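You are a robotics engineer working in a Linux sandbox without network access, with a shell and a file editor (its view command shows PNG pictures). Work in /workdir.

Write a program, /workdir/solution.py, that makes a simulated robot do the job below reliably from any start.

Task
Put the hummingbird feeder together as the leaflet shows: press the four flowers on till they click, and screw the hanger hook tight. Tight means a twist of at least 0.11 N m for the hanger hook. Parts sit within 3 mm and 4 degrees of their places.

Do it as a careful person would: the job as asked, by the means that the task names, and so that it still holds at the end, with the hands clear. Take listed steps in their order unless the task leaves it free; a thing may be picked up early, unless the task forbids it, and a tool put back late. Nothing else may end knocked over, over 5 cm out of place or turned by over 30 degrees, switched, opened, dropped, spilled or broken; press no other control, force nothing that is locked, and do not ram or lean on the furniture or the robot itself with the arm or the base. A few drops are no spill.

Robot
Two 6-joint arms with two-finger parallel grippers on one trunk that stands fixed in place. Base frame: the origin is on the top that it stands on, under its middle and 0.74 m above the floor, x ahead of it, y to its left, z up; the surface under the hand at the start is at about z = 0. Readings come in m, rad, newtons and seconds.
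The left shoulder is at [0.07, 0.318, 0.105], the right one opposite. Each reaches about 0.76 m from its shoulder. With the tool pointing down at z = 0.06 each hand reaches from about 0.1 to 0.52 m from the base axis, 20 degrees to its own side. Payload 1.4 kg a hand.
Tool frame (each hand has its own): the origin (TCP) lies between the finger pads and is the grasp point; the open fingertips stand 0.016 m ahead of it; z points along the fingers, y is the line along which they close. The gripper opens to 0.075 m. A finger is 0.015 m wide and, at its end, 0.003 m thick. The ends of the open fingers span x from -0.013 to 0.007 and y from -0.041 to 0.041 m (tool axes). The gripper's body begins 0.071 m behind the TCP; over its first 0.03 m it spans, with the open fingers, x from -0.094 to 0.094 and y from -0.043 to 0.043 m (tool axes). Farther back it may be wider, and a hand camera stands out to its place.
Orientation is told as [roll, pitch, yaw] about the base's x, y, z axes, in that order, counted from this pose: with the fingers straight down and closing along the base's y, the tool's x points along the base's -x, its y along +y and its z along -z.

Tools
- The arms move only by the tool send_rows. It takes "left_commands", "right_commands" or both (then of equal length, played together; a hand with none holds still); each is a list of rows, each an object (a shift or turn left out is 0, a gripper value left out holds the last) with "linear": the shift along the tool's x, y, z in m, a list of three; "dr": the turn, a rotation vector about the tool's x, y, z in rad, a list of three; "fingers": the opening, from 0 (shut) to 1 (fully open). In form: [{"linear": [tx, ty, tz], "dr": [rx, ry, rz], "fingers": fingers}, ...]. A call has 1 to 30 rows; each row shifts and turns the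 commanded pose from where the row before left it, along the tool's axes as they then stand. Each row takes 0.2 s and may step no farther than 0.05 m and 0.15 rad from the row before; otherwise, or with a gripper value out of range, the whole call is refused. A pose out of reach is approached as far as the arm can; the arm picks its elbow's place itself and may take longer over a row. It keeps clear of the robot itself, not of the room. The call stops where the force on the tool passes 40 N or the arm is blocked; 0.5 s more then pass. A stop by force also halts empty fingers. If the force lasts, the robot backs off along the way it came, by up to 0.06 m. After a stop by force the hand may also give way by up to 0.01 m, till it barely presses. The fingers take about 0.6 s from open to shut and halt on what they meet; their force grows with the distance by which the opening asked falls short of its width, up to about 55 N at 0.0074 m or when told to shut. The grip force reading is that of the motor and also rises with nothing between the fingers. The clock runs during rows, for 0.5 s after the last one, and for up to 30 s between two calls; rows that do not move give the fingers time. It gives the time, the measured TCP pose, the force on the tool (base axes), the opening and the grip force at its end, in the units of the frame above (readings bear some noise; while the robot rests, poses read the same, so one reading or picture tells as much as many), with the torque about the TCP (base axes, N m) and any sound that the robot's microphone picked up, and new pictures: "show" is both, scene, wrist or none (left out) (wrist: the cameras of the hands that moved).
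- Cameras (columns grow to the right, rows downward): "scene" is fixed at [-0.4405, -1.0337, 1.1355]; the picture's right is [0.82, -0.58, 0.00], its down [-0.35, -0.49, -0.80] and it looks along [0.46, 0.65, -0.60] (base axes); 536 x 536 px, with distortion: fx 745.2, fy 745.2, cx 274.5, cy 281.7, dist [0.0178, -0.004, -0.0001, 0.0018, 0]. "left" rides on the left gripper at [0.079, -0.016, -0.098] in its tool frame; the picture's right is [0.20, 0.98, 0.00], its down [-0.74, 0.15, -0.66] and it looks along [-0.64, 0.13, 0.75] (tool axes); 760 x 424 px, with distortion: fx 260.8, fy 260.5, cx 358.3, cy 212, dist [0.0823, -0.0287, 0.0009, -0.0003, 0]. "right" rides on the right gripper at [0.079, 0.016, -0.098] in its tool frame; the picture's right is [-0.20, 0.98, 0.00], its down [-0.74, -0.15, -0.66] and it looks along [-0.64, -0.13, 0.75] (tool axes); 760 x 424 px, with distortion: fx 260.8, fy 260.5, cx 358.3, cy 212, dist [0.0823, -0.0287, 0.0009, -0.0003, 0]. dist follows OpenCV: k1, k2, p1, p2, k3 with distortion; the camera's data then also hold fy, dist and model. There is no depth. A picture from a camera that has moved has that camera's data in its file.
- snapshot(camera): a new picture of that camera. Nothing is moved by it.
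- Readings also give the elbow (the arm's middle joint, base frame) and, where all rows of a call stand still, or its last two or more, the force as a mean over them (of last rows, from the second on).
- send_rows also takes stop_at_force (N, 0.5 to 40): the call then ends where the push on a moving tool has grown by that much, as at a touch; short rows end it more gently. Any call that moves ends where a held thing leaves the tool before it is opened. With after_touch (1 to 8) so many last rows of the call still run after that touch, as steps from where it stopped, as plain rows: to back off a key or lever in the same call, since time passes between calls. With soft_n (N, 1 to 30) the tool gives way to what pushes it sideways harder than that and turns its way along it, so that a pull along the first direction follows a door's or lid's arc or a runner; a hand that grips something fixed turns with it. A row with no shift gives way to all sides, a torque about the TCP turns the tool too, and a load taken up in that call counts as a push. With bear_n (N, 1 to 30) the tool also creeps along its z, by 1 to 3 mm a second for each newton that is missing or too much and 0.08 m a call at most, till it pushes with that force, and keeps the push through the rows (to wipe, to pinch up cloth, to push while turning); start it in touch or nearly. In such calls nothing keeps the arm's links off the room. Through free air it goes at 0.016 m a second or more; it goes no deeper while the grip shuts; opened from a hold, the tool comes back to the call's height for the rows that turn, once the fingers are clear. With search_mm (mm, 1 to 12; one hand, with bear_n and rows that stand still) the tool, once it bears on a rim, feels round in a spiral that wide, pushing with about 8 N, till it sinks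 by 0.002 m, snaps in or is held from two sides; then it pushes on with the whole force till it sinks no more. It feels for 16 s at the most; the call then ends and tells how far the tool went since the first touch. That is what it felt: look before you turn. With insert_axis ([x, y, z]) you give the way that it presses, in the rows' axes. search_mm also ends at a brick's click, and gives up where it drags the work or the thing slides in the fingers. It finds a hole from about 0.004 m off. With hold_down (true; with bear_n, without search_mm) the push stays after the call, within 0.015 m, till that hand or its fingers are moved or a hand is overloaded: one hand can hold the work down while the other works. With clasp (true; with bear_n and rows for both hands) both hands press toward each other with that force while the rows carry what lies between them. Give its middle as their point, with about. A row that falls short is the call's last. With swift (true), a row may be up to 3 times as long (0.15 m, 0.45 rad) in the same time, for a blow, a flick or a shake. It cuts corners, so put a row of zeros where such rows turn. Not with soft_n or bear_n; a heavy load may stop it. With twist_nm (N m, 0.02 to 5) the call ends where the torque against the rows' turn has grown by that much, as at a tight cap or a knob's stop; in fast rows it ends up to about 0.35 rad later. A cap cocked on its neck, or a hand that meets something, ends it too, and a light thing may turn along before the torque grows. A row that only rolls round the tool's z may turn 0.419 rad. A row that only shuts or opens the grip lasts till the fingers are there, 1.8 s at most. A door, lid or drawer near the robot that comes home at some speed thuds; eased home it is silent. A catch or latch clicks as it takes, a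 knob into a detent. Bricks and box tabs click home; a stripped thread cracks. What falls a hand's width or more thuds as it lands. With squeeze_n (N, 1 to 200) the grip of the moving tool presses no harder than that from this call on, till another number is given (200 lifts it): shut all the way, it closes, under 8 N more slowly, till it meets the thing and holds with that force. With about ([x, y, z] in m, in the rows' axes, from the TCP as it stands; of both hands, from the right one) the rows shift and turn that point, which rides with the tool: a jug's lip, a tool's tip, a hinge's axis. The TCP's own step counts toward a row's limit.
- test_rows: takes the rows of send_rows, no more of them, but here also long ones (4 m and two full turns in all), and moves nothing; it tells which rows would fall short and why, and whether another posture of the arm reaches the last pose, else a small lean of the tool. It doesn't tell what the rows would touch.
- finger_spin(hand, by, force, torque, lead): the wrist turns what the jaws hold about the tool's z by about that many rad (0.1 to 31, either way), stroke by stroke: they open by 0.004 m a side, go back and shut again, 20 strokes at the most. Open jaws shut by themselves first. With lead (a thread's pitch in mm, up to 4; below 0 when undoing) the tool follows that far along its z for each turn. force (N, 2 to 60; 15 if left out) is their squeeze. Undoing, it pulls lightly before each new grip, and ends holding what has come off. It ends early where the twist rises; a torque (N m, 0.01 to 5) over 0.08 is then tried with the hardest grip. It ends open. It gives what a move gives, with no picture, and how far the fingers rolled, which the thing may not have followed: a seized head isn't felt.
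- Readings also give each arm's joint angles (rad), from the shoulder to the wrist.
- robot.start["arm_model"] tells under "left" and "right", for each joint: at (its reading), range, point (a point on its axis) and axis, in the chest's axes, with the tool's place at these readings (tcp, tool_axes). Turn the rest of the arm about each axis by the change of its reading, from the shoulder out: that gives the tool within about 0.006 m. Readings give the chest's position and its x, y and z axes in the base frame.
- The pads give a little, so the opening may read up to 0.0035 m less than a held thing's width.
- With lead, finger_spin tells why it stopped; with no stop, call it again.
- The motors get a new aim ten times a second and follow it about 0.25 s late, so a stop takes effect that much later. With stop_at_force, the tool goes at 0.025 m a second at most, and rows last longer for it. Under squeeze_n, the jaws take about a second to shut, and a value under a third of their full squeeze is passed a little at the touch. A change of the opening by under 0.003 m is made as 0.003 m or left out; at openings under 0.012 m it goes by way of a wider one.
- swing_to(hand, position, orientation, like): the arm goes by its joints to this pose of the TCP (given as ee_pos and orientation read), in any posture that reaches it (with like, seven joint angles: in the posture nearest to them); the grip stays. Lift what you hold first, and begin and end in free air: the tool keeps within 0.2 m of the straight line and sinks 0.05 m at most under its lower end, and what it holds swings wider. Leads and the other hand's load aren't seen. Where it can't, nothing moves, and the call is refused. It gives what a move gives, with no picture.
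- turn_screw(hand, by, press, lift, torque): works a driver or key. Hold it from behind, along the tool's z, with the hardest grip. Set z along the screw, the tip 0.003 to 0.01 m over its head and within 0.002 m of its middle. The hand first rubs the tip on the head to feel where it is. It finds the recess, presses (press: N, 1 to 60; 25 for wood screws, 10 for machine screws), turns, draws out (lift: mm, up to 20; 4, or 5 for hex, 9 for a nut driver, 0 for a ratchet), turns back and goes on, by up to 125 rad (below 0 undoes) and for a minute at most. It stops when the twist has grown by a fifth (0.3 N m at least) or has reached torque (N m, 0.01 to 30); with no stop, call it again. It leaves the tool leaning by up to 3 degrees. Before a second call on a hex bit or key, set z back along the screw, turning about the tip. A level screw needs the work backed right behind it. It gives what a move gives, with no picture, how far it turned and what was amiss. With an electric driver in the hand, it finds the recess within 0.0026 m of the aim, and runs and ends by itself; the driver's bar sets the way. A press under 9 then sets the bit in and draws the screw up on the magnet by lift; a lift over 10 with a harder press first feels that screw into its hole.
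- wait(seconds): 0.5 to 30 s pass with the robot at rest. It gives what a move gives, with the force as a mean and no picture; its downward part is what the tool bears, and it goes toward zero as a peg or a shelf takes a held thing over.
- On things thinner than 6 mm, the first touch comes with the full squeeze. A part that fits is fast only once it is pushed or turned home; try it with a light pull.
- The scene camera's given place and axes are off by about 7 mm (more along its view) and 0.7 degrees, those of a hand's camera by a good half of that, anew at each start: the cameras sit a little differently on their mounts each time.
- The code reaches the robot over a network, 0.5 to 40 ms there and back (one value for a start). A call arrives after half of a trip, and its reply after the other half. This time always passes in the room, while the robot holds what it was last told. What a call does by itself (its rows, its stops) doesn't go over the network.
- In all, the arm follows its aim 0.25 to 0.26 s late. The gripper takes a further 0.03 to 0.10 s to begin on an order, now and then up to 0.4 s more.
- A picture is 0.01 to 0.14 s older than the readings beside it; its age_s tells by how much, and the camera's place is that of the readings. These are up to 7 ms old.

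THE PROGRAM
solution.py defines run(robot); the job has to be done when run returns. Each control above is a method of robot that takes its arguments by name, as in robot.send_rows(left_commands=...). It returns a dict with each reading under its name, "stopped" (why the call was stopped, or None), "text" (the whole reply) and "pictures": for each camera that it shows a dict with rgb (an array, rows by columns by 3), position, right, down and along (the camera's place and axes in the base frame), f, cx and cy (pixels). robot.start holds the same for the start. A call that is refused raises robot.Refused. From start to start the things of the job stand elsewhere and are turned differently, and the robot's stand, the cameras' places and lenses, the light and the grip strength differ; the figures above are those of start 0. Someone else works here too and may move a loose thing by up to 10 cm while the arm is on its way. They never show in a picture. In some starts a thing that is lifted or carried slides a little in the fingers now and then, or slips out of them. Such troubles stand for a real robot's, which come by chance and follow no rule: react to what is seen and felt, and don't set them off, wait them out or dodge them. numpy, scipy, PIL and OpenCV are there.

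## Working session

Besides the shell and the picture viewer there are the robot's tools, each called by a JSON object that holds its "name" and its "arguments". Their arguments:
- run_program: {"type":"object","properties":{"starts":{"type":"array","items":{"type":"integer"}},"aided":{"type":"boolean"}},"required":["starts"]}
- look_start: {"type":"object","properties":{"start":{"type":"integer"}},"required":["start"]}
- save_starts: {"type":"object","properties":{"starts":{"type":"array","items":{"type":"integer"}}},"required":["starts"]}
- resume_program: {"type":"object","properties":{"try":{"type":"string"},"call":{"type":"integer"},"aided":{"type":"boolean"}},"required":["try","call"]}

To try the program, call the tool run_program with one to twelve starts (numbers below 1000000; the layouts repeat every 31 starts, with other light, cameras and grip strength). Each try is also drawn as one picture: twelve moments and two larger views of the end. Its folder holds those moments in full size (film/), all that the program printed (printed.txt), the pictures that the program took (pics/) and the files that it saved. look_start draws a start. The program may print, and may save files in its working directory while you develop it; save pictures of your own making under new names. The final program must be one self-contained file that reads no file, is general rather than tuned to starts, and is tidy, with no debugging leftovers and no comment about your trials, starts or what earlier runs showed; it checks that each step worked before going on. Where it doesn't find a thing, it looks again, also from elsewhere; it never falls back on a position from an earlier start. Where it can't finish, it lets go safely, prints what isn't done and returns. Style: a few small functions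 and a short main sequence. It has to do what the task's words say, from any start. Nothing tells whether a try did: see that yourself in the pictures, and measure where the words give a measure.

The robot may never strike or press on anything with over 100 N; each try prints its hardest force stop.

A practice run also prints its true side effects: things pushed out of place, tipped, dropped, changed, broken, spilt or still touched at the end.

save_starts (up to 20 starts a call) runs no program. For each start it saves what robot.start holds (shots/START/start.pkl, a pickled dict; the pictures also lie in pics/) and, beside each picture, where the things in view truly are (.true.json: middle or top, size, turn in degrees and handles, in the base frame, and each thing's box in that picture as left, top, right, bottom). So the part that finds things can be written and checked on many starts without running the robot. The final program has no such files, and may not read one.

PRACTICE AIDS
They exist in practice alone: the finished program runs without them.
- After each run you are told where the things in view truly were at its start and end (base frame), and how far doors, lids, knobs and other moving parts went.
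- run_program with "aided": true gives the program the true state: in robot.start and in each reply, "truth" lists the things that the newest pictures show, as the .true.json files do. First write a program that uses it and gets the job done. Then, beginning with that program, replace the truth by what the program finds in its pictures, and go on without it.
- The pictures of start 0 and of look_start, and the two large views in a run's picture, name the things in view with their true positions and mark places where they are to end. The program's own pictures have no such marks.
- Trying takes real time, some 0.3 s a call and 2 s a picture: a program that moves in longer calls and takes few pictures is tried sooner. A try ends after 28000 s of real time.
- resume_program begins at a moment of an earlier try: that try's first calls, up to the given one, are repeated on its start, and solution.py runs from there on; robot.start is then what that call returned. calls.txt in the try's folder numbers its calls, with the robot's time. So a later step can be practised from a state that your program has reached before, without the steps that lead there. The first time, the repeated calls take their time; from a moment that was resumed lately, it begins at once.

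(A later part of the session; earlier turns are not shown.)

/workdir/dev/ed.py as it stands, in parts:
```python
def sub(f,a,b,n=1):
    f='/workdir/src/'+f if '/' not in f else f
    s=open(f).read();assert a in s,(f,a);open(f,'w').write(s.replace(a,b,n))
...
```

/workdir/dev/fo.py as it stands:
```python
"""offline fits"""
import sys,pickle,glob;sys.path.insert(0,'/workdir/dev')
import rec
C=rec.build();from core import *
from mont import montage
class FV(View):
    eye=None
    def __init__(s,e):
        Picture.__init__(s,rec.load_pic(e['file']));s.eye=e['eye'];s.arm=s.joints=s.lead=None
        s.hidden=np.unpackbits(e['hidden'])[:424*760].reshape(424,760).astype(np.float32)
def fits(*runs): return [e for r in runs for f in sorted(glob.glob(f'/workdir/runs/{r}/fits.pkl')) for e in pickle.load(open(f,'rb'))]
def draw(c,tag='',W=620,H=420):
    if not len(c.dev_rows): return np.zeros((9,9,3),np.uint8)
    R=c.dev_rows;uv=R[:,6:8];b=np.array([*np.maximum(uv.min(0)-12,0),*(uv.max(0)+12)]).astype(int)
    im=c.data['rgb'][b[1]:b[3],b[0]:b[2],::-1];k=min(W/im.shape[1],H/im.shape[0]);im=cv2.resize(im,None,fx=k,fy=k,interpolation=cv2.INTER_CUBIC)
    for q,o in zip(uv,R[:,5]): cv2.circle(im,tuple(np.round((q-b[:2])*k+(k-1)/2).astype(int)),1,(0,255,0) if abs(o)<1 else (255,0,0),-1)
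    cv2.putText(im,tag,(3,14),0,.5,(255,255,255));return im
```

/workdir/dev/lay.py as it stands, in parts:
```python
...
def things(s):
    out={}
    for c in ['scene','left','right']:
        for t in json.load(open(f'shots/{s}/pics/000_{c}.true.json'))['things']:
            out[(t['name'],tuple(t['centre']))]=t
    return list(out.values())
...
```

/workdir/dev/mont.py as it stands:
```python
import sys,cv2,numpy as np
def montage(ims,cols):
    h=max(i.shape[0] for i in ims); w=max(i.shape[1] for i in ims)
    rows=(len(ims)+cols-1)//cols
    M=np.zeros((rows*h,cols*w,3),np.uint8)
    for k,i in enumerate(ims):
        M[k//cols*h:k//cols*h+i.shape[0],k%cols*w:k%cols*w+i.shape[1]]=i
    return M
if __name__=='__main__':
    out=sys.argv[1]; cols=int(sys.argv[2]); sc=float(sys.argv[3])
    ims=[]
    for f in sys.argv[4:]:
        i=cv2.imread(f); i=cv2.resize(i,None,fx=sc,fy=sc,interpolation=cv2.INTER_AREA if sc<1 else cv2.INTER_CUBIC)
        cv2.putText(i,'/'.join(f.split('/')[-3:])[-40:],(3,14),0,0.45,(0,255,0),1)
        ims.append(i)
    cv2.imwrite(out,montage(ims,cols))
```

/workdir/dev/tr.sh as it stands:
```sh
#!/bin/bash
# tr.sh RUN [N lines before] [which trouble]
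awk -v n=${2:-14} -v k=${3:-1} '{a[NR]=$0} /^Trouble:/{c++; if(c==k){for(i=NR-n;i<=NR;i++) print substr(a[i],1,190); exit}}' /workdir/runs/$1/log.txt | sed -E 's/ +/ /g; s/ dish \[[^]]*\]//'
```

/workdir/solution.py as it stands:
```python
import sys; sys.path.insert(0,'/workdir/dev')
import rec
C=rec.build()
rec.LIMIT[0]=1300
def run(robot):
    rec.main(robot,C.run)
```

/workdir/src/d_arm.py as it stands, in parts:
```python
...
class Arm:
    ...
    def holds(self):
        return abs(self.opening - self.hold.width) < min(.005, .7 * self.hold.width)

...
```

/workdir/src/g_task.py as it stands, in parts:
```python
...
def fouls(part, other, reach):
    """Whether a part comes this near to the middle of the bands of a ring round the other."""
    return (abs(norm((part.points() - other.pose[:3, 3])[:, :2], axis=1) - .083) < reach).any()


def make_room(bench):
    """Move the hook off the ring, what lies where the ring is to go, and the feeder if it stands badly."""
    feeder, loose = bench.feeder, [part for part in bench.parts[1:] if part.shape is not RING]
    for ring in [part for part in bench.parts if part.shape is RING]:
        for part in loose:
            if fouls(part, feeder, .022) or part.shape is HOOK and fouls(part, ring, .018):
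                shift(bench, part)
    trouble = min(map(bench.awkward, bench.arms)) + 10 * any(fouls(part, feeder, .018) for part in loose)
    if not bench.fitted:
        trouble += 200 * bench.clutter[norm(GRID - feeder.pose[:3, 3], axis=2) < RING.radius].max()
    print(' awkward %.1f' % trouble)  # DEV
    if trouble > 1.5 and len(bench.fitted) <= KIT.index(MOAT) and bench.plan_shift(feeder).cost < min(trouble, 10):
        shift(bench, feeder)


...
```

```bash
cd /workdir && cp -r src /tmp/src_038 && python - <<'E'
import sys;sys.path.insert(0,'dev')
from ed import sub
sub('src/g_task.py',"part.shape is HOOK and fouls(part, ring, .018)","part.shape is HOOK and fouls(part, ring, .011)")
sub('src/d_arm.py',"return abs(self.opening - self.hold.width) < min(.005, .7 * self.hold.width)","return -min(.005, .7 * self.hold.width) < self.opening - self.hold.width < min(.003, .3 * self.hold.width)")
E
grep -n "holds\|fouls" src/*.py; grep -n "placed\|spot feeder\|done\|take\|Trouble" runs/038_start129/log.txt | cut -c1-170 | sed -E 's/ +/ /g' | head -70; ls runs/038_start129/ | head -80
```

```text
src/b_shape.py:110:    """The rims of the cover's ports that have no flower yet; fitted holds each part's shape and pose on the dish."""
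src/d_arm.py:4:PLAY = np.array([[-.006, 0, -.023, -.024, -.019, -.015],        # how far friction holds a joint back, each way
src/d_arm.py:184:        """Ease the joints along a path, with the aim so far ahead as friction holds them back."""
src/d_arm.py:276:    def holds(self):
src/g_task.py:25:        if not arm.holds():
src/g_task.py:85:    if arm.holds():
src/g_task.py:166:def fouls(part, other, reach):
src/g_task.py:176:            if fouls(part, feeder, .022) or part.shape is HOOK and fouls(part, ring, .011):
src/g_task.py:178:    trouble = min(map(bench.awkward, bench.arms)) + 10 * any(fouls(part, feeder, .018) for part in loose)
src/g_task.py:258:    """Fetch a part and put it on its seat; returns the arm, which still holds it, and the seat."""
src/h_screw.py:83:    """Put back what a hand still holds, and draw the arms back."""
src/h_screw.py:86:        if arm.load and arm.holds():
12: take perch ring left cost 0.20 pitch 0 [0.2 0.04 2.22 0.85 1.54 0.01] 0.021
29: placed perch ring 0.83 [0.1 0.3 0. ] tilt [0.1 0. ]
30: spot feeder 0.86 0.86 [-0.1 -0. 1.3]
31: [109 182s] done e[0. 0. 0.] 0.0d f[ 1 1 -5] w74.7 | true z 18 tilt 0 off [1 0] dish [0.352, 0.097] t0
34: take feeder cover right cost 1.44 pitch 30 [ 0.36 0.44 1.69 0.55 1.53 -0.1 ] 0.052
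36: spot feeder cover 0.94 0.94 [ 6.9 2.3 -2.1]
44: spot feeder 0.5 0.76 [-0.7 6.5 0.1]
46: spot feeder 0.86 0.86 [ 0.2 -1.4 -0.5]
55: placed feeder cover 0.5 [ 0.8 1.8 -0.1] tilt [-0.6 -1.4]
56: spot feeder 0.8 0.8 [-0.1 -0.8 -0.1]
57: [150 239s] done e[0. 0. 0.] 0.0d f[-7 -7 -3] w74.9 | true z 35 tilt 0 off [1 1] dish [0.352, 0.097] t0
60: take feeder flower left cost 0.16 pitch 0 [ 0.64 -0.16 2.39 0.87 1.53 0.35] 0.05
62: spot feeder flower 0.82 0.82 [ 0.3 1. -0.1]
70: spot feeder 0.78 0.78 [-0.4 -4.3 1. ]
72: spot feeder 0.74 0.74 [-0.3 -0.5 0.5]
77: spot feeder 0.74 0.74 [-0.8 -0. -0.1]
82: spot feeder 0.73 0.73 [0.1 0.5 0.3]
87: spot feeder 0.75 0.75 [ 0. 0.5 -0. ]
92: spot feeder 0.77 0.77 [-0.6 -0.6 0.2]
97: spot feeder 0.75 0.75 [ 0.2 0.3 -0.7]
103: spot feeder 0.74 0.74 [ 1.1 -0.1 -0.5]
105: spot feeder 0.78 0.78 [-0.7 -0.1 1. ]
110: spot feeder 0.75 0.75 [-0.2 0.7 -0.2]
116: spot feeder 0.75 0.75 [ 0.4 -0. 0.5]
117: placed feeder flower 0.89 [-0.8 1.6 -0.2] tilt [-0.1 0.1]
118: spot feeder 0.7 0.7 [-0. -0. 0.2]
119: [254 360s] done e[0. 0. 0.] 0.0d f[ 2 -2 -2] w75.1 | true z 46 tilt 0 off [0 1] dish [0.352, 0.097] t0
122: take feeder flower left cost 0.23 pitch 0 [1.15 0.18 2.04 0.88 1.53 0.08] 0.05
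124: spot feeder flower 0.96 0.96 [-0.1 0.4 0.2]
132: spot feeder 0.76 0.76 [-0.2 0.6 -0.9]
134: spot feeder 0.76 0.76 [-0.5 -1.5 0. ]
141: spot feeder 0.77 0.77 [0.3 0.2 1. ]
142: placed feeder flower 0.93 [-0.5 -0.3 0.8] tilt [-0.5 0.3]
143: spot feeder 0.78 0.78 [ 0. -0.1 0.5]
144: [293 408s] done e[0. 0. 0.] 0.0d f[ 0 -2 -4] w75.1 | true z 46 tilt 0 off [-1 0] dish [0.352, 0.097] t0
147: take feeder flower right cost 0.24 pitch 10 [0.44 0.26 1.95 0.85 1.66 0.47] 0.05
149: spot feeder flower 0.92 0.92 [ 5.1 1. -1. ]
160: take feeder flower left cost 0.25 pitch 10 [ 1.24 0.17 2.02 0.73 1.51 -0.09] 0.05
162: spot feeder flower 0.95 0.95 [-2.5 -4. -0.4]
170: spot feeder 0.74 0.74 [ 0.2 -0.7 -1.2]
172: spot feeder 0.7 0.7 [-0.4 0.2 -0.2]
178: spot feeder 0.75 0.75 [ 1.1 -0.3 0.2]
179: placed feeder flower 0.96 [ 0. 0.1 -0.3] tilt [-1.4 0.6]
180: spot feeder 0.78 0.78 [ 0.1 -0. -0.7]
181: [363 498s] done e[0. 0. 0.] 0.0d f[-6 3 -4] w75.1 | true z 46 tilt 0 off [ 0 -1] dish [0.352, 0.097] t0
184: take feeder flower left cost 0.56 pitch -10 [ 1.35 0.77 1.19 1.08 1.71 -1.82] 0.05
186: spot feeder flower 0.99 0.99 [-0.3 1.2 -0.7]
191: take feeder flower left cost 1.55 pitch -10 [1.06 0.76 1.2 1.08 1.36 1.82] 0.05
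193: spot feeder flower 0.0 0 [0. 0. 0.3]
194: take feeder flower left cost 2.45 pitch 30 [1.17 0.91 0.93 0.72 1.57 0.09] 0.05
196: spot feeder flower 0.96 0.96 [-0.6 1.1 -1.4]
204: spot feeder 0.81 0.81 [0.9 1.4 1.4]
206: spot feeder 0.76 0.76 [-0.6 1.5 -2.7]
211: spot feeder 0.76 0.76 [1.2 0.1 0.3]
216: spot feeder 0.79 0.79 [-0.6 -0.4 -0.1]
221: spot feeder 0.79 0.79 [ 1. 0.5 -0.2]
226: spot feeder 0.75 0.75 [-0.2 -0.3 -0.1]
232: spot feeder 0.69 0.69 [ 0.6 -0.2 0.2]
233: placed feeder flower 0.89 [-1. -0.5 0.6] tilt [0.1 0.6]
234: spot feeder 0.76 0.76 [-0.1 -0. -0.9]
235: [466 629s] done e[0. 0. 0.] 0.0d f[ 0 0 -4] w75.1 | true z 46 tilt 0 off [0 1] dish [0.353, 0.098] t0
238: take ant moat left cost 1.41 pitch 20 [-0.31 0.41 1.72 0.62 1.6 0.17] 0.075
248: spot feeder 0.73 0.73 [-0.3 -0.3 0.1]
250: spot feeder 0.79 0.79 [-1.1 -0. 0.1]
256: spot feeder 0.71 0.71 [ 0.6 -0.2 0.2]
257: placed ant moat 0.65 [ 0.1 -0.6 0.3] tilt [-0.8 0.5]
258: spot feeder 0.69 0.69 [ 0.2 -0.2 -0.2]
259: [504 676s] done e[0. 0. 0.] 0.0d f[ 0 -1 -4] w74.9 | true z 64 tilt 0 off [1 0] dish [0.353, 0.098] t0
262: take hanger hook left cost 0.28 pitch 35 [-0.91 0.53 1.59 0.76 0.98 -1.17] 0.024
275: take hanger hook left cost 0.58 pitch 20 [-0.07 -0.14 2.05 0.85 1.65 0.31] 0.045
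calls.txt
ck_p0.pkl
ck_p1.pkl
ck_p2.pkl
ck_p3.pkl
ck_p4.pkl
ck_p5.pkl
ck_p6.pkl
ck_p7.pkl
ck_p8.pkl
ck_s0.pkl
ck_s1.pkl
ck_s2.pkl
ck_s3.pkl
ck_s4.pkl
ck_s5.pkl
ck_s6.pkl
ck_s7.pkl
core.txt
film
film.png
fit001_spot93.jpg
fit002_held94.jpg
fit003_held84.jpg
fit004_spot92.jpg
fit005_held84.jpg
fit006_spot88.jpg
fit007_placed.jpg
fit008_spot86.jpg
fit009_spot94.jpg
fit010_held98.jpg
fit011_held87.jpg
fit012_spot50.jpg
fit013_held82.jpg
fit014_spot86.jpg
fit015_placed.jpg
fit016_spot80.jpg
fit017_spot82.jpg
fit018_held83.jpg
fit019_held95.jpg
fit020_spot78.jpg
fit021_held97.jpg
fit022_spot74.jpg
fit023_held92.jpg
fit024_spot74.jpg
fit025_held91.jpg
fit026_spot73.jpg
fit027_held83.jpg
fit028_spot75.jpg
fit029_held92.jpg
fit030_spot77.jpg
fit031_held95.jpg
fit032_spot75.jpg
fit033_held89.jpg
fit034_spot74.jpg
fit035_held77.jpg
fit036_spot78.jpg
fit037_held97.jpg
fit038_spot75.jpg
fit039_spot75.jpg
fit040_placed.jpg
fit041_spot70.jpg
fit042_spot96.jpg
fit043_held100.jpg
fit044_held88.jpg
fit045_spot76.jpg
fit046_held67.jpg
fit047_spot76.jpg
fit048_spot77.jpg
fit049_placed.jpg
fit050_spot78.jpg
fit051_spot92.jpg
fit052_held100.jpg
fit053_held97.jpg
fit054_spot95.jpg
fit055_held73.jpg
fit056_held80.jpg
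fit057_spot74.jpg
fit058_held86.jpg
fit059_spot70.jpg
```

```bash
cd /workdir && grep -h -o " w[0-9]\.[0-9] " runs/03[5-8]_*/log.txt | sort | uniq -c | awk '{printf "%s:%s ",$2,$1}'; echo; sed -n 44,118p runs/038_start129/log.txt | cut -c1-170 | sed -E 's/ +/ /g; s/ dish \[[^]]*\]//'; cd runs/038_start129; python ../../dev/mont.py /tmp/m.png 2 1 fit015_placed.jpg fit016_spot80.jpg fit020_spot78.jpg fit022_spot74.jpg fit034_spot74.jpg fit036_spot78.jpg
```

```text
w0.0:5 w0.8:1 w0.9:1 w1.0:7 w1.1:55 w1.2:88 w1.3:110 w1.4:71 w1.5:85 w1.6:115 w1.7:107 w1.8:125 w1.9:63 w2.0:159 w2.1:48 w2.2:141 w2.3:31 w2.4:72 w2.5:92 w2.6:76 w2.7:73 w2.8:85 w2.9:122 w3.0:34 w3.1:103 w3.2:141 w3.3:30 w3.4:91 w3.5:1 w3.6:1 w3.7:3 w4.0:18 w4.1:38 w4.2:40 w4.3:71 w4.4:21 w4.5:5 w4.6:1 w4.8:1 w5.0:1 w5.5:1 w9.0:3 w9.1:5 w9.2:5 
 spot feeder 0.5 0.76 [-0.7 6.5 0.1]
 held 0.82 [-0.1 -0.1 -0. 1.5 -2. -0.2]
 spot feeder 0.86 0.86 [ 0.2 -1.4 -0.5]
 [138 224s] down 61 e[-0.7 -1.1 -2.9] 0.9d f[ 8 10 2] w32.9 | true z 91 tilt 1 off [ 0 -1] t0
 [139 226s] down 52 e[-0.4 -0.6 -1.7] 0.6d f[7 9 2] w32.9 | true z 84 tilt 1 off [ 0 -1] t0
 [140 227s] down 42 e[ 0.1 0.3 -1.5] 0.3d f[ 7 10 2] w32.9 | true z 76 tilt 1 off [1 0] t0
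 [141 228s] down 33 e[1.4 0. 0.5] 0.4d f[6 9 2] w32.9 | true z 68 tilt 1 off [1 1] t0
 [142 230s] down 24 e[ 0.1 0.1 -1.5] 0.2d f[6 9 1] w32.9 | true z 57 tilt 1 off [1 1] t0
 [143 231s] down 15 e[-0.6 0.1 -2.1] 0.1d f[7 8 2] w32.9 | true z 48 tilt 1 off [1 0] t0
 [144 232s] down 5 e[-0.2 0.6 2.6] 0.3d f[1 1 3] w32.9 | true z 43 tilt 0 off [1 1] t0
 [145 234s] down -4 e[-0.8 0.5 3.2] 0.4d f[1 0 6] w32.9 | true z 35 tilt 0 off [1 1] t0
 placed feeder cover 0.5 [ 0.8 1.8 -0.1] tilt [-0.6 -1.4]
 spot feeder 0.8 0.8 [-0.1 -0.8 -0.1]
 [150 239s] done e[0. 0. 0.] 0.0d f[-7 -7 -3] w74.9 | true z 35 tilt 0 off [1 1] t0
== checkpoint p2 call 150 t 239 cpu 37 real 513
 awkward 0.0
 take feeder flower left cost 0.16 pitch 0 [ 0.64 -0.16 2.39 0.87 1.53 0.35] 0.05
 vantage [0. 0. 0.] [-0.99 -0.88 -0.88]
 spot feeder flower 0.82 0.82 [ 0.3 1. -0.1]
 [163 256s] down 27 e[-0.1 -1.7 0.1] 0.5d f[-2 -2 3] w49.7 
 [164 258s] down 14 e[-1.1 -0. -0.6] 0.3d f[-2 -1 3] w49.7 
 [165 260s] down 0 e[-0.2 -0.4 0.4] 0.3d f[-1 -2 3] w49.7 
 [166 260s] shut e[-0.2 -0.4 0.2] 0.3d f[ 0 -2 6] w28.4 | true z 0 tilt 0
 held 0.83 [ 0.4 -0.5 0.3 -3.6 -1.8 -1271.3]
 vantage [-0.04 0. 0. ] [-0.74 -0.72 -0.69]
 held 0.95 [ 0.1 -0.1 -0.1 0.4 -0.2 7.5]
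 spot feeder 0.78 0.78 [-0.4 -4.3 1. ]
 held 0.97 [-0. 0. 0.1 0.2 -0.4 1.4]
 spot feeder 0.74 0.74 [-0.3 -0.5 0.5]
 [184 281s] down 13 e[ 0. 0.7 -1. ] 0.2d f[0 0 4] w28.4 | true z 59 tilt 0 off [10 7] t0
 [185 282s] down 4 e[ 0.1 -0.4 1.2] 0.1d f[2 0 6] w28.4 | true z 53 tilt 1 off [11 7] t0
 [186 284s] down -4 e[-0.1 -0.4 9.1] 0.4d f[ 4 -3 14] w28.4 | true z 53 tilt 0 off [11 7] t0
 held 0.92 [-0. 0. 0. 0.2 -0.3 2.5]
 spot feeder 0.74 0.74 [-0.8 -0. -0.1]
 [191 289s] down 12 e[-0.1 1. 0.4] 0.2d f[0 1 3] w28.4 | true z 60 tilt 1 off [9 8] t0
 [192 290s] down 4 e[0.9 1.2 1.5] 0.2d f[2 0 9] w28.4 | true z 53 tilt 1 off [10 8] t0
 [193 292s] down -4 e[0.7 0.9 9.2] 0.4d f[ 5 -2 15] w28.4 | true z 53 tilt 1 off [10 8] t0
 held 0.91 [-0. -0.1 0. 0.2 -0.4 3.7]
 spot feeder 0.73 0.73 [0.1 0.5 0.3]
 [199 298s] down 13 e[-0.1 0.9 0.6] 0.5d f[1 1 3] w28.4 | true z 61 tilt 0 off [9 7] t0
 [200 299s] down 4 e[-0.3 1. 1.1] 0.4d f[1 0 5] w28.4 | true z 53 tilt 1 off [9 7] t0
 [201 300s] down -4 e[-0. 1.2 8.7] 0.4d f[ 3 -1 10] w28.4 | true z 53 tilt 1 off [9 7] t0
 held 0.83 [ 0.1 0.1 -0. 0.2 -0.4 -17.5]
 spot feeder 0.75 0.75 [ 0. 0.5 -0. ]
 [206 305s] down 12 e[ 0.2 -0.7 1.6] 0.3d f[ 6 -5 2] w28.4 | true z 60 tilt 0 off [10 7] t0
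 [207 307s] down 4 e[-0.7 0.1 1.9] 0.5d f[ 0 -2 7] w28.4 | true z 53 tilt 1 off [9 7] t0
 [208 308s] down -4 e[-0.9 0.3 8.9] 0.4d f[ 4 -5 15] w28.4 | true z 53 tilt 1 off [9 8] t0
 held 0.92 [ 0. -0. -0.1 0.3 -0.4 -3. ]
 spot feeder 0.77 0.77 [-0.6 -0.6 0.2]
 [216 316s] down 13 e[ 0.9 2.3 -0.4] 0.3d f[ 4 -1 2] w28.4 | true z 61 tilt 0 off [8 7] t0
 [217 318s] down 5 e[0.8 0.8 0.7] 0.3d f[-1 3 5] w28.4 | true z 53 tilt 0 off [8 6] t0
 [218 319s] down -4 e[0.7 0.5 8.8] 0.3d f[ 3 -1 12] w28.4 | true z 53 tilt 0 off [8 6] t0
 held 0.95 [-0.1 -0.1 -0. 0.2 -0.4 17.6]
 spot feeder 0.75 0.75 [ 0.2 0.3 -0.7]
 [223 324s] down 13 e[-0.6 0.1 -0.5] 0.3d f[-1 0 3] w28.4 | true z 60 tilt 0 off [10 5] t0
 [224 325s] down 4 e[-0.2 0.5 1.4] 0.5d f[-1 0 7] w28.4 | true z 53 tilt 1 off [10 5] t0
 [225 327s] down -4 e[-0.6 -0.9 9.5] 0.3d f[ 4 -3 14] w28.4 | true z 53 tilt 1 off [10 5] t0
 vantage [-0. 0.06 0. ] [-0.7 -0.69 -0.66]
 held 0.89 [ 0.1 0.1 -0.1 0.1 0.3 -1253.1]
 spot feeder 0.74 0.74 [ 1.1 -0.1 -0.5]
 held 0.77 [ 0.2 -0.1 -0.5 0.1 -0.4 -35.2]
 spot feeder 0.78 0.78 [-0.7 -0.1 1. ]
 [237 340s] down 13 e[-0.1 -1. -0.4] 0.1d f[-1 -1 2] w28.4 | true z 59 tilt 1 off [2 2] t0
 [238 342s] down 4 e[-1.5 0.9 1.7] 0.3d f[ 0 -2 7] w28.4 | true z 53 tilt 1 off [0 4] t0
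 [239 343s] down -4 e[-1.4 0.9 9.6] 0.3d f[ 3 -3 13] w28.4 | true z 53 tilt 1 off [0 4] t0
 held 0.97 [ 0.1 -0.1 0. 0.2 -0.4 13.8]
 spot feeder 0.75 0.75 [-0.2 0.7 -0.2]
 [244 348s] down 13 e[ 0.7 1.5 -0.6] 0.3d f[1 1 4] w28.4 | true z 59 tilt 1 off [2 0] t0
 [245 350s] down 5 e[-1.2 1.1 0.1] 0.3d f[0 2 3] w28.4 | true z 51 tilt 1 off [1 0] t0
 [246 351s] down -4 e[-1.7 0.9 3.9] 0.5d f[ 2 -1 9] w28.4 | true z 47 tilt 1 off [0 1] t0
 [247 352s] press 10 e[-0.3 -0.4 -1. ] 0.3d f[ 1 0 13] w28.4 | true z 47 tilt 1 off [0 1] t0
 [248 354s] press 16 e[-0.5 -0.5 -2.2] 0.4d f[ 0 0 17] w28.4 | true z 46 tilt 1 off [0 1] t0 heard: snap
 spot feeder 0.75 0.75 [ 0.4 -0. 0.5]
 placed feeder flower 0.89 [-0.8 1.6 -0.2] tilt [-0.1 0.1]
 spot feeder 0.7 0.7 [-0. -0. 0.2]
```

View /tmp/m.png

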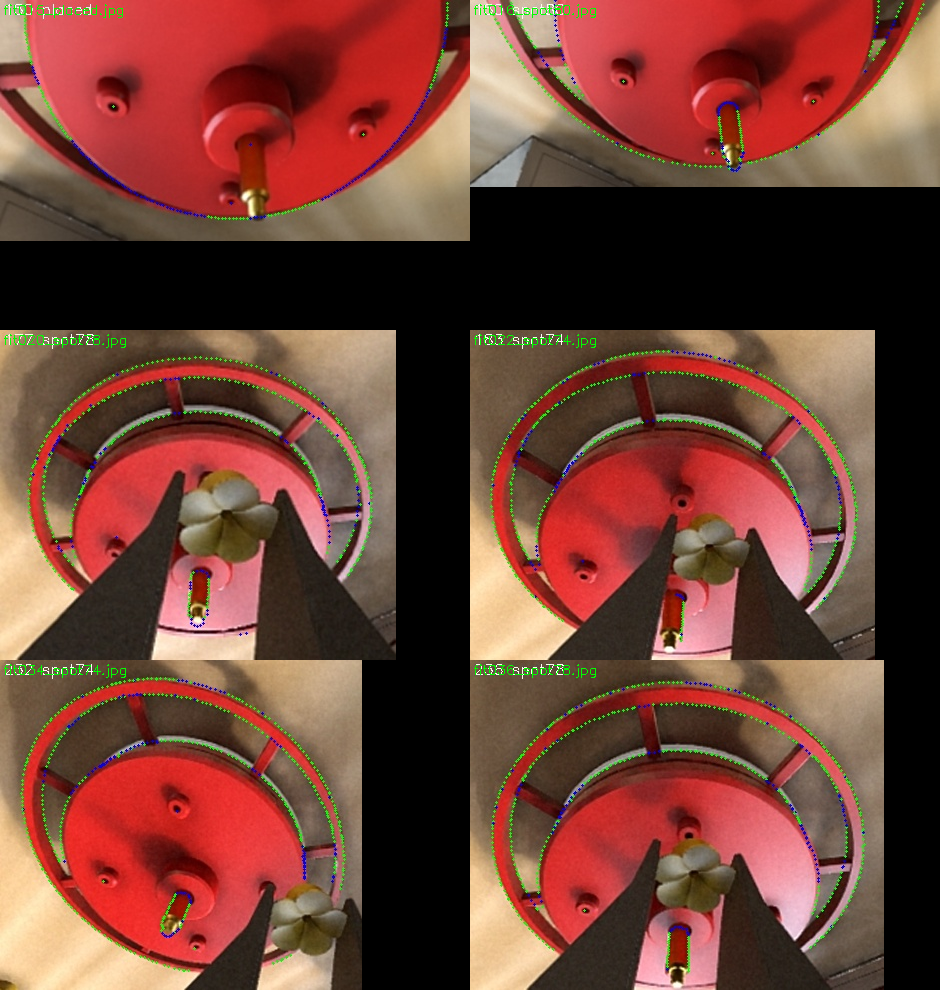

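```bash
cd /workdir && nproc && (ls -d runs/038_start* runs/037_start* | xargs -P 4 -I{} sh -c 'OMP_NUM_THREADS=1 python dev/spd.py {} 6' > /tmp/spd.log 2>&1 &) ; grep -n "Trouble\|found\|checkpoint p0" runs/038_start135/log.txt | cut -c1-200; dev/tr.sh 038_start135 22 1
```

```text
2
4:found [('dish', 6.6), ('ring', 3.8), ('over', 7.3)]
8:found [('dish', 6.6), ('ring', 3.8), ('over', 7.3), ('ower', 6.3), ('ower', 6.7), ('ower', 4.8), ('ower', 0.4), ('moat', 2.3), ('hook', 0.4)]
12:found [('dish', 10.7), ('ring', 7.5), ('over', 13.3)]
16:found [('dish', 10.7), ('ring', 7.5), ('over', 13.3), ('ower', 12.9), ('ower', 9.5), ('ower', 9.0), ('ower', 0.7), ('moat', 4.6), ('hook', 0.8)]
18:== checkpoint p0 call 130 t 226 cpu 64 real 490
160:Trouble: the feeder flower is not where it was.
163:found [('eder', 2.8)]
167:found [('eder', 2.8), ('ower', 0.8), ('moat', 2.2), ('hook', 0.4)]
169:found [('eder', 5.0)]
173:found [('eder', 5.0), ('ower', 1.0), ('moat', 4.2), ('hook', 0.9)]
182:Trouble: the feeder flower is not where it was.
185:found [('eder', 2.6)]
189:found [('eder', 2.6), ('ower', 0.2), ('moat', 2.6), ('hook', 0.4)]
191:found [('eder', 4.9)]
195:found [('eder', 4.9), ('ower', 0.6), ('moat', 5.6), ('hook', 0.7)]
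204:Trouble: the feeder flower is not where it was.
207:found [('eder', 2.5)]
211:found [('eder', 2.5), ('ower', 0.5), ('moat', 3.0), ('hook', 0.3)]
213:found [('eder', 5.0)]
217:found [('eder', 5.0), ('ower', 0.5), ('moat', 6.2), ('hook', 0.7)]
 [322 479s] press 16 e[-0.2 -0.8 -1.9] 0.3d f[ 1 1 17] w28.1 | true z 47 tilt 1 off [ 1 -1] t0
 [323 481s] press 21 e[ 0.3 0. -3.3] 0.3d f[ 0 1 22] w28.1 | true z 46 tilt 1 off [1 0] t0 heard: snap
 spot feeder 0.79 0.79 [ 0.2 -0.1 0.2]
 placed feeder flower 0.98 [-0.2 -0.3 0.1] tilt [-1. 0.7]
 spot feeder 0.82 0.82 [-0. -0. 0.5]
 [329 488s] done e[0. 0. 0.] 0.0d f[ 1 -1 -3] w75.1 | true z 46 tilt 0 off [1 0] t0
== checkpoint p5 call 329 t 488 cpu 79 real 966
 awkward 0.0
 take feeder flower left cost 4.06 pitch 10 [-0.99 0.72 1.23 1. 1.49 -0.44] 0.05
 vantage [0. 0. 0.] [-0.95 -0.88 -0.8 ]
 spot feeder flower 0.49 0.49 [-0.7 -3.1 4.3]
 spot feeder flower 0.38 0.38 [-1.8 -3.1 1.4]
 spot feeder flower 0.34 0.34 [-1.5 1.2 -0.8]
 take feeder flower left cost 41.07 pitch 30 [-0.49 0.85 1.02 1.06 1.07 -1.22] 0.05
 vantage [-0.04 -0.06 0.04] [-0.81 -0.79 -0.76]
 spot feeder flower 0.01 0.38 [-18. -5.7 -3.7]
 spot feeder flower 0.65 0.7 [-4.2 -3.2 0.5]
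 take feeder flower left cost 57.80 pitch 20 [-0.19 0.72 1.25 0.79 1.49 -0.16] 0.05
 vantage [-0.08 0. 0. ] [-0.86 -0.83 -0.79]
 spot feeder flower 0.0 0.21 [ -1.6 -12.4 -0.3]
 spot feeder flower 0.0 0.18 [-15.5 -3.4 -1.5]
 spot feeder flower 0.0 0.23 [-14. -10.8 -1.8]
Trouble: the feeder flower is not where it was.
```

```bash
cd /workdir && sed -n 1,18p runs/038_start135/log.txt | cut -c1-400; sed -n 160,240p runs/038_start135/log.txt | cut -c1-150 | sed -E 's/ +/ /g; s/ dish \[[^]]*\]//'; ls runs/038_start135/fit0[4-7]*| xargs -n1 basename | tr '\n' ' '; python -c "
import sys;sys.path.insert(0,'dev')
from lay import things
print(things(11))"
```

```text
    nectar dish [6.57]
    perch ring [3.81]
    feeder cover [7.27, 0.1]
found [('dish', 6.6), ('ring', 3.8), ('over', 7.3)]
    feeder flower [6.68, 6.27, 4.78, 0.42, 0.37, 0.13]
    ant moat [2.3, 0.07]
    hanger hook [0.35]
found [('dish', 6.6), ('ring', 3.8), ('over', 7.3), ('ower', 6.3), ('ower', 6.7), ('ower', 4.8), ('ower', 0.4), ('moat', 2.3), ('hook', 0.4)]
    nectar dish [10.72]
    perch ring [7.51]
    feeder cover [13.26, 0.09, 0.05]
found [('dish', 10.7), ('ring', 7.5), ('over', 13.3)]
    feeder flower [12.85, 9.51, 8.96, 0.75, 0.53, 0.36, 0.05]
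    ant moat [4.57]
    hanger hook [0.78]
found [('dish', 10.7), ('ring', 7.5), ('over', 13.3), ('ower', 12.9), ('ower', 9.5), ('ower', 9.0), ('ower', 0.7), ('moat', 4.6), ('hook', 0.8)]
 dish [-11.   2.];  ring [-13.   1.]; cover [-9.  2.]; lower [  9. 143.]; lower [-9. -1.]; lower [-12.   0.]; lower [ 94. 316.];  moat [-16.   0.];  hook [-17.  -1.]; 
== checkpoint p0 call 130 t 226 cpu 64 real 490
Trouble: the feeder flower is not where it was.
== checkpoint trouble call 379 t 531 cpu 85 real 1040
 feeder [2.77]
found [('eder', 2.8)]
 feeder flower [0.77, 0.48, 0.27, 0.05]
 ant moat [2.16, 0.09]
 hanger hook [0.41]
found [('eder', 2.8), ('ower', 0.8), ('moat', 2.2), ('hook', 0.4)]
 feeder [4.97]
found [('eder', 5.0)]
 feeder flower [0.99, 0.43, 0.51, 0.17]
 ant moat [4.19, 0.09, 0.06]
 hanger hook [0.88]
found [('eder', 5.0), ('ower', 1.0), ('moat', 4.2), ('hook', 0.9)]
lower [-16. 391.]; moat [-17. -3.]; hook [-16. 0.]; 
== checkpoint p5 call 511 t 744 cpu 121 real 1351
 awkward 0.0
 take feeder flower left cost 5.15 pitch 20 [-0.97 0.57 1.49 0.75 1.75 0.58] 0.05
 vantage [0. 0. 0.] [-0.97 -0.89 -0.86]
 spot feeder flower 0.35 0.35 [1. 3.3 0.2]
 spot feeder flower 0.36 0.36 [-2.9 -2.4 0.9]
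 spot feeder flower 0.33 0.33 [2.2 5.2 0.6]
Trouble: the feeder flower is not where it was.
== checkpoint trouble call 529 t 784 cpu 125 real 1395
 feeder [2.62]
found [('eder', 2.6)]
 feeder flower [0.33, 0.13, 0.24, 0.07]
 ant moat [2.6]
 hanger hook [0.39]
found [('eder', 2.6), ('ower', 0.2), ('moat', 2.6), ('hook', 0.4)]
 feeder [4.86]
found [('eder', 4.9)]
 feeder flower [0.86, 0.6, 0.42, 0.13]
 ant moat [5.63, 0.21]
 hanger hook [0.73]
found [('eder', 4.9), ('ower', 0.6), ('moat', 5.6), ('hook', 0.7)]
lower [132. 528.]; moat [-15. -2.]; hook [-12. -1.]; 
== checkpoint p5 call 665 t 1005 cpu 180 real 1701
 awkward 0.0
 take feeder flower left cost 21.66 pitch 50 [-0.85 0.98 0.97 0.32 1.91 0.33] 0.05
 vantage [-0.04 0. 0. ] [-0.9 -0.83 -0.8 ]
 spot feeder flower 0.0 0 [0. 0. 0.]
 spot feeder flower 0.01 0.29 [-4.7 25.2 5.9]
 spot feeder flower 0.0 0.24 [-13.1 0.2 2. ]
Trouble: the feeder flower is not where it was.
== checkpoint trouble call 688 t 1059 cpu 184 real 1753
 feeder [2.46]
found [('eder', 2.5)]
 feeder flower [0.49, 0.14, 0.16, 0.05]
 ant moat [3.0, 0.12, 0.08]
 hanger hook [0.32]
found [('eder', 2.5), ('ower', 0.5), ('moat', 3.0), ('hook', 0.3)]
 feeder [4.97]
found [('eder', 5.0)]
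 feeder flower [0.8, 0.33, 0.51, 0.12]
 ant moat [6.16, 0.13, 0.08]
 hanger hook [0.71]
found [('eder', 5.0), ('ower', 0.5), ('moat', 6.2), ('hook', 0.7)]
lower [-6. 2.]; moat [-16. 1.]; hook [-14. 1.]; 
== checkpoint p5 call 817 t 1280 cpu 242 real 2070
 awkward 0.0
 take feeder flower left cost 0.66 pitch 20 [ 0.96 0.73 1.22 0.8 1.52 -0.06] 0.05
 vantage [0. 0. 0.] [-0.95 -0.86 -0.85]
 spot feeder flower 0.68 0.82 [-1.7 -0.3 -0.7]
 [828 1321s] down 28 e[-1. 0.7 1.3] 0.3d f[-1 3 2] w49.9 
 [829 1323s] down 14 e[-0.4 -1.3 2.8] 0.4d f[0 0 2] w49.9 
 [830 1324s] down 0 e[ 0.2 -1.6 1.8] 0.5d f[-1 0 2] w49.9 
 [831 1325s] shut e[ 0.4 -1.9 1.5] 0.6d f[ 1 -3 6] w28.4 | true z 0 tilt 0
 held 0.96 [ 0.8 -0.8 0.4 -2.2 -0.2 -5.9]
 vantage [-0.08 -0.06 0. ] [-0.73 -0.7 -0.69]
 held 0.88 [ 0.4 0.2 -0.1 4.9 0.1 14. ]
 spot feeder 0.75 0.75 [-0.1 -1. 0. ]
 held 0.94 [-0.2 -0.1 -0. -2.1 0. -5.1]
 spot feeder 0.67 0.67 [ 0.6 -0.6 -1.1]
 [849 1349s] down 14 e[-0.3 0.2 0.2] 0.1d f[0 1 4] w28.4 | true z 59 tilt 0 off [ 0 -2] t0
 [850 1350s] down 5 e[0.1 0.1 1.5] 0.2d f[1 1 3] w28.4 | true z 52 tilt 0 off [ 0 -2] t0
 [851 1352s] down -4 e[-0.6 0.4 5.2] 0.3d f[ 2 2 10] w28.4 | true z 47 tilt 0 off [ 0 -1] t0
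 [852 1353s] press 10 e[-0.4 0.2 -0.7] 0.3d f[ 0 0 12] w28.4 | true z 47 tilt 0 off [ 0 -1] t0
 [853 1355s] press 16 e[-1.1 1.1 -1.6] 0.5d f[ 1 0 17] w28.4 | true z 47 tilt 0 off [ 0 -1] t0
 [854 1356s] press 21 e[-3.1 0.9 -4.2] 0.9d f[ 0 1 21] w28.4 | true z 46 tilt 0 off [ 0 -1] t0 heard: snap
 spot feeder 0.72 0.72 [ 0.1 -0.8 0.1]
fit040_spot72.jpg fit041_held98.jpg fit042_spot75.jpg fit043_spot79.jpg fit044_placed.jpg fit045_spot82.jpg fit046_spot49.jpg fit047_spot38.jpg fit048_spot34.jpg fit049_spot1.jpg fit050_spot65.jpg fit051_spot0.jpg fit052_spot0.jpg fit053_spot0.jpg fit054_spot35.jpg fit055_spot36.jpg fit056_spot33.jpg fit057_spot0.jpg fit058_spot1.jpg fit059_spot0.jpg fit060_spot68.jpg fit061_held96.jpg fit062_held88.jpg fit063_spot75.jpg fit064_held94.jpg fit065_spot67.jpg fit066_spot72.jpg fit067_placed.jpg fit068_spot73.jpg fit069_spot90.jpg fit070_held83.jpg fit071_held80.jpg fit072_spot83.jpg fit073_held88.jpg fit074_spot82.jpg fit075_spot67.jpg fit076_placed.jpg fit077_spot74.jpg fit078_spot85.jpg fit079_held97.jpg [{'name': 'nectar dish', 'centre': [0.324, 0.236, 0.048], 'size': [0.145, 0.145, 0.096], 'yaw': -87.0, 'tilt': 0, 'foot_top_z': [0.0, 0.096]}, {'name': 'perch ring', 'centre': [0.326, 0.499, 0.006], 'size': [0.196, 0.196, 0.011], 'yaw': -91.0, 'tilt': 0, 'foot_top_z': [0.0, 0.011]}, {'name': 'feeder cover', 'centre': [0.325, 0.022, 0.015], 'size': [0.144, 0.144, 0.029], 'yaw': -78.0, 'tilt': 0, 'foot_top_z': [0.0, 0.029], 'box': [748, -23, 780, 39]}, {'name': 'ant moat', 'centre': [0.421, 0.697, 0.013], 'size': [0.051, 0.051, 0.026], 'yaw': 74.0, 'tilt': 0, 'foot_top_z': [0.0, 0.026]}, {'name': 'feeder flower', 'centre': [0.127, 0.048, 0.008], 'size': [0.03, 0.03, 0.016], 'yaw': 158.0, 'tilt': 0, 'foot_top_z': [0.0, 0.016]}, {'name': 'feeder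 flower', 'centre': [0.204, 0.356, 0.008], 'size': [0.03, 0.03, 0.016], 'yaw': -96.0, 'tilt': 0, 'foot_top_z': [0.0, 0.016]}, {'name': 'feeder flower', 'centre': [0.145, 0.191, 0.008], 'size': [0.03, 0.03, 0.016], 'yaw': 48.0, 'tilt': 0, 'foot_top_z': [0.0, 0.016]}, {'name': 'feeder flower', 'centre': [0.348, -0.106, 0.008], 'size': [0.03, 0.03, 0.016], 'yaw': -52.0, 'tilt': 0, 'foot_top_z': [0.0, 0.016], 'box': [652, -51, 724, 3]}, {'name': 'hanger hook', 'centre': [0.33, 0.71, 0.009], 'size': [0.031, 0.025, 0.117], 'yaw': 154.0, 'tilt': 96, 'foot_top_z': [-0.012, 0.03]}, {'name': 'feeder leaflet', 'centre': [0.592, 0.3, 0.133], 'size': [0.42, 0.193, 0.265], 'yaw': -87.0, 'tilt': 0, 'foot_top_z': [0.0, 0.265], 'box': [708, 159, 804, 297]}, {'name': 'hook block', 'centre': [0.348, 0.655, 0.01], 'size': [0.056, 0.056, 0.02], 'yaw': -83.0, 'tilt': 0, 'foot_top_z': [0.0, 0.02]}]
```

```bash
cd /workdir/runs/038_start135; python ../../dev/mont.py /tmp/m.png 4 1 fit046*.jpg fit047*.jpg fit049*.jpg fit050*.jpg fit054*.jpg fit055*.jpg fit058*.jpg fit060*.jpg; ls pics | head -30; ls film
```

```text
000_left.json
000_left.png
000_right.json
000_right.png
000_scene.json
000_scene.png
010_left.json
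010_left.png
013_left.json
013_left.png
017_left.json
017_left.png
022_left.json
022_left.png
025_left.json
025_left.png
032_left.json
032_left.png
036_left.json
036_left.png
041_left.json
041_left.png
045_left.json
045_left.png
052_right.json
052_right.png
057_right.json
057_right.png
060_right.json
060_right.png
00_0s.png
01_54s.png
02_95s.png
03_180s.png
04_284s.png
05_440s.png
06_607s.png
07_921s.png
08_1090s.png
09_1347s.png
10_1578s.png
11_1851s.png
```

View /tmp/m.png

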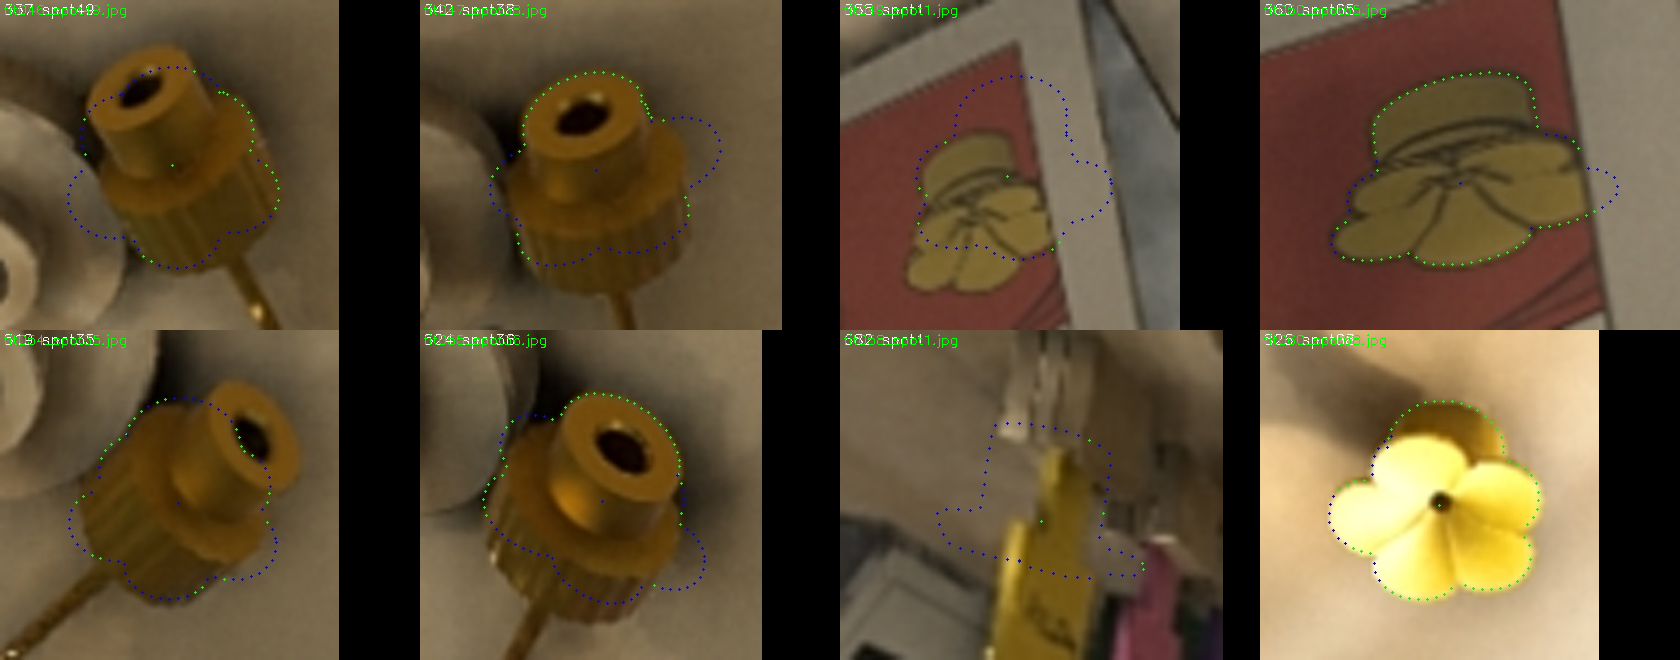

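```bash
cd /workdir; cat dev/se.py | head -60; cat dev/sv.py | head -40; cat dev/pl.py; ls /tmp/*.pkl /tmp/sv* 2>/dev/null | head
```

```text
"""offline survey evaluation"""
import sys;sys.path.insert(0,'/workdir/dev')
from fo import *
import os,time,io,contextlib
def load(path):
    run='/workdir/runs/'+os.path.basename(path).rsplit('_',1)[0];R=rec.Rec(rec.Replay(run));B,V,T=rec.restore(R,path);R.truth=T;B.missed=[];A={a.hand:a for a in B.arms};views=[]
    for v in V:
        a=A[v['hand']];a.opening=v['opening'];w=View(a,rec.load_pic(v['file']));w.joints,w.lead=v['joints'],v['lead'];views.append(w)
    return B,views,T
def one(path):
    B,views,T=load(path);t0=time.process_time();o=os.path.basename(path)[:-4].replace('start','')+f' n{len(B.fitted)} '
    try:
        with contextlib.redirect_stdout(out:=io.StringIO()): B.study(views)
    except Trouble as e: return o+str(e)
    if not B.parts: return o+'NO DISH'
    for p in B.parts:
        t=rec.truth_of(rec.CUR,{'feeder':'nectar dish'}.get(p.shape.name,p.shape.name),p.pose[:3,3]);c=apply(p.pose,.0585*UP) if p.shape.name==HOOK.name else p.pose[:3,3]
        e=norm((c-t['centre'])[:2])*1e3 if t else -1
        if p.shape.name=='feeder' and len(B.fitted)>1:
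            fl=[s for k,s in B.fitted if k is FLOWER];F=[np.array(t['centre']) for t in T if t['name']==FLOWER.name]
            if fl: o+='yaw%.0f '%max(min(norm((apply(p.pose,s[:3,3])-f)[:2]) for f in F)*1e3 for s in fl)
        if p.shape is not FLOWER or e>8 or support(p.track)<1: o+=f"{'STAND' if p.shape is STANDING else p.shape.name.split()[-1]} {support(p.track):.1f}/{e:.0f} "
    miss=[s.name.split()[-1] for s in set(KIT[len(B.fitted):]) if sum(p.shape.name==s.name for p in B.parts)<KIT[len(B.fitted):].count(s)]
    o+=' '.join(l.split()[1][:2]+l[l.index('['):] for l in out.getvalue().split('\n') if l.startswith('    ') and ('hook' in l or 'moat' in l or 'flower' in l))
    return o+(f'MISS {miss}' if miss else '')+f' {time.process_time()-t0:.0f}s'
if __name__=='__main__':
    import multiprocessing as mp
    with mp.Pool(2) as P:
        for l in P.imap(one,sorted(f for a in sys.argv[1:] for f in glob.glob(f'/tmp/sv/*{a}*.pkl'))): print(l,flush=True)
"""python dev/sv.py RUN...: replays, and pickles (bench, views, truth) at each study into /tmp/sv"""
import sys,os,io,contextlib,pickle;sys.path.insert(0,'/workdir/dev');import rec
os.makedirs('/tmp/sv',exist_ok=True);os.makedirs('/tmp/rp',exist_ok=True)
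for run in [os.path.abspath(r) for r in sys.argv[1:]]:
    os.chdir('/tmp/rp');rec.SRC=open(run+'/core.txt').read();G={};exec(open(run+'/solution.py').read(),G);import core as C;C=sys.modules['core'];old=C.Bench.study;C.keep=lambda *a:0;C.save=lambda *a,**k:0
    left=[max(1,open(run+'/log.txt').read().count("found [('eder'")//2+open(run+'/log.txt').read().count("found [('dish'")//2+open(run+'/log.txt').read().count("dish is not to be seen"))]
    def study(s,views):
        V=[dict(file=v.data['file'],hand=v.arm.hand,opening=v.opening,joints=v.joints,lead=v.lead) for v in views];T={}
        for a,k,r in rec.CUR.log[-70:]:
            for t in r.get('truth') or []: T[t['name'],tuple(round(x,2) for x in t['centre'])]=t
        rec.P(open(f'/tmp/sv/{os.path.basename(run)}_{rec.CUR.n}.pkl','wb')).dump((0,(s,V,list(T.values()))));left[0]-=1
        if not left[0]: raise KeyboardInterrupt
        return old(s,views)
    C.Bench.study=study
    with contextlib.redirect_stdout(io.StringIO()): G['run'](rec.Replay(run))
"""offline plans for the hook at first checkpoints"""
import sys,glob,time,os;sys.path.insert(0,'/workdir/dev')
import rec
C=rec.build();from core import *
def ck(run,name='ck_p0.pkl'):
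    R=rec.Rec(rec.Replay(run));B,=rec.restore(R,run+'/'+name)
    B.missed=[]
    for a in B.arms: a.clicks=0;a.barred=[]
    return B
def show(p,h):
    if not p.arm: return 'none'
    along=apply(inv(h.pose),apply(p.grasp,PADS))[2]
    return f"{p.arm.hand[0]} c{p.cost:.2f} p{np.degrees(p.pitch):.0f} g{p.grip.gape*1e3:.0f} s{along*1e3:.0f} z{apply(p.grasp,PADS)[2]*1e3:.0f} skew{np.degrees(wrap(bearing(p.grasp[:,1])+rad(90)-bearing(h.pose[:,2]),np.pi)):.0f} el{p.arm.reach(p.grasp)[2]:.2f}"
def one(run):
    B=ck(run);H=[p for p in B.parts if p.shape is HOOK]
    if not H: return run+' no hook'
    h=H[0];t=time.process_time();a=B.plan_shift(h);t1=time.process_time();b=B.plan_shift(h,True);t2=time.process_time()
    return f"{os.path.basename(run)} r{min(norm(centre(h)[:2]-a.base[:2]) for a in B.arms):.2f} shift {show(a,h)} ({t1-t:.1f}s) | stand {show(b,h)} ({t2-t1:.1f}s)"
if __name__=='__main__':
    import multiprocessing as mp
    with mp.Pool(2) as P:
        for l in P.imap(one,[r for a in sys.argv[1:] for r in sorted(glob.glob(f'/workdir/runs/{a}')) if os.path.exists(r+'/ck_p0.pkl')]): print(l,flush=True)
/tmp/D.pkl
/tmp/b0.pkl
/tmp/b1.pkl
/tmp/b12.pkl
/tmp/b17.pkl
/tmp/b22.pkl
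/tmp/b30.pkl
/tmp/b5.pkl
/tmp/b7.pkl
/tmp/ie.pkl
```

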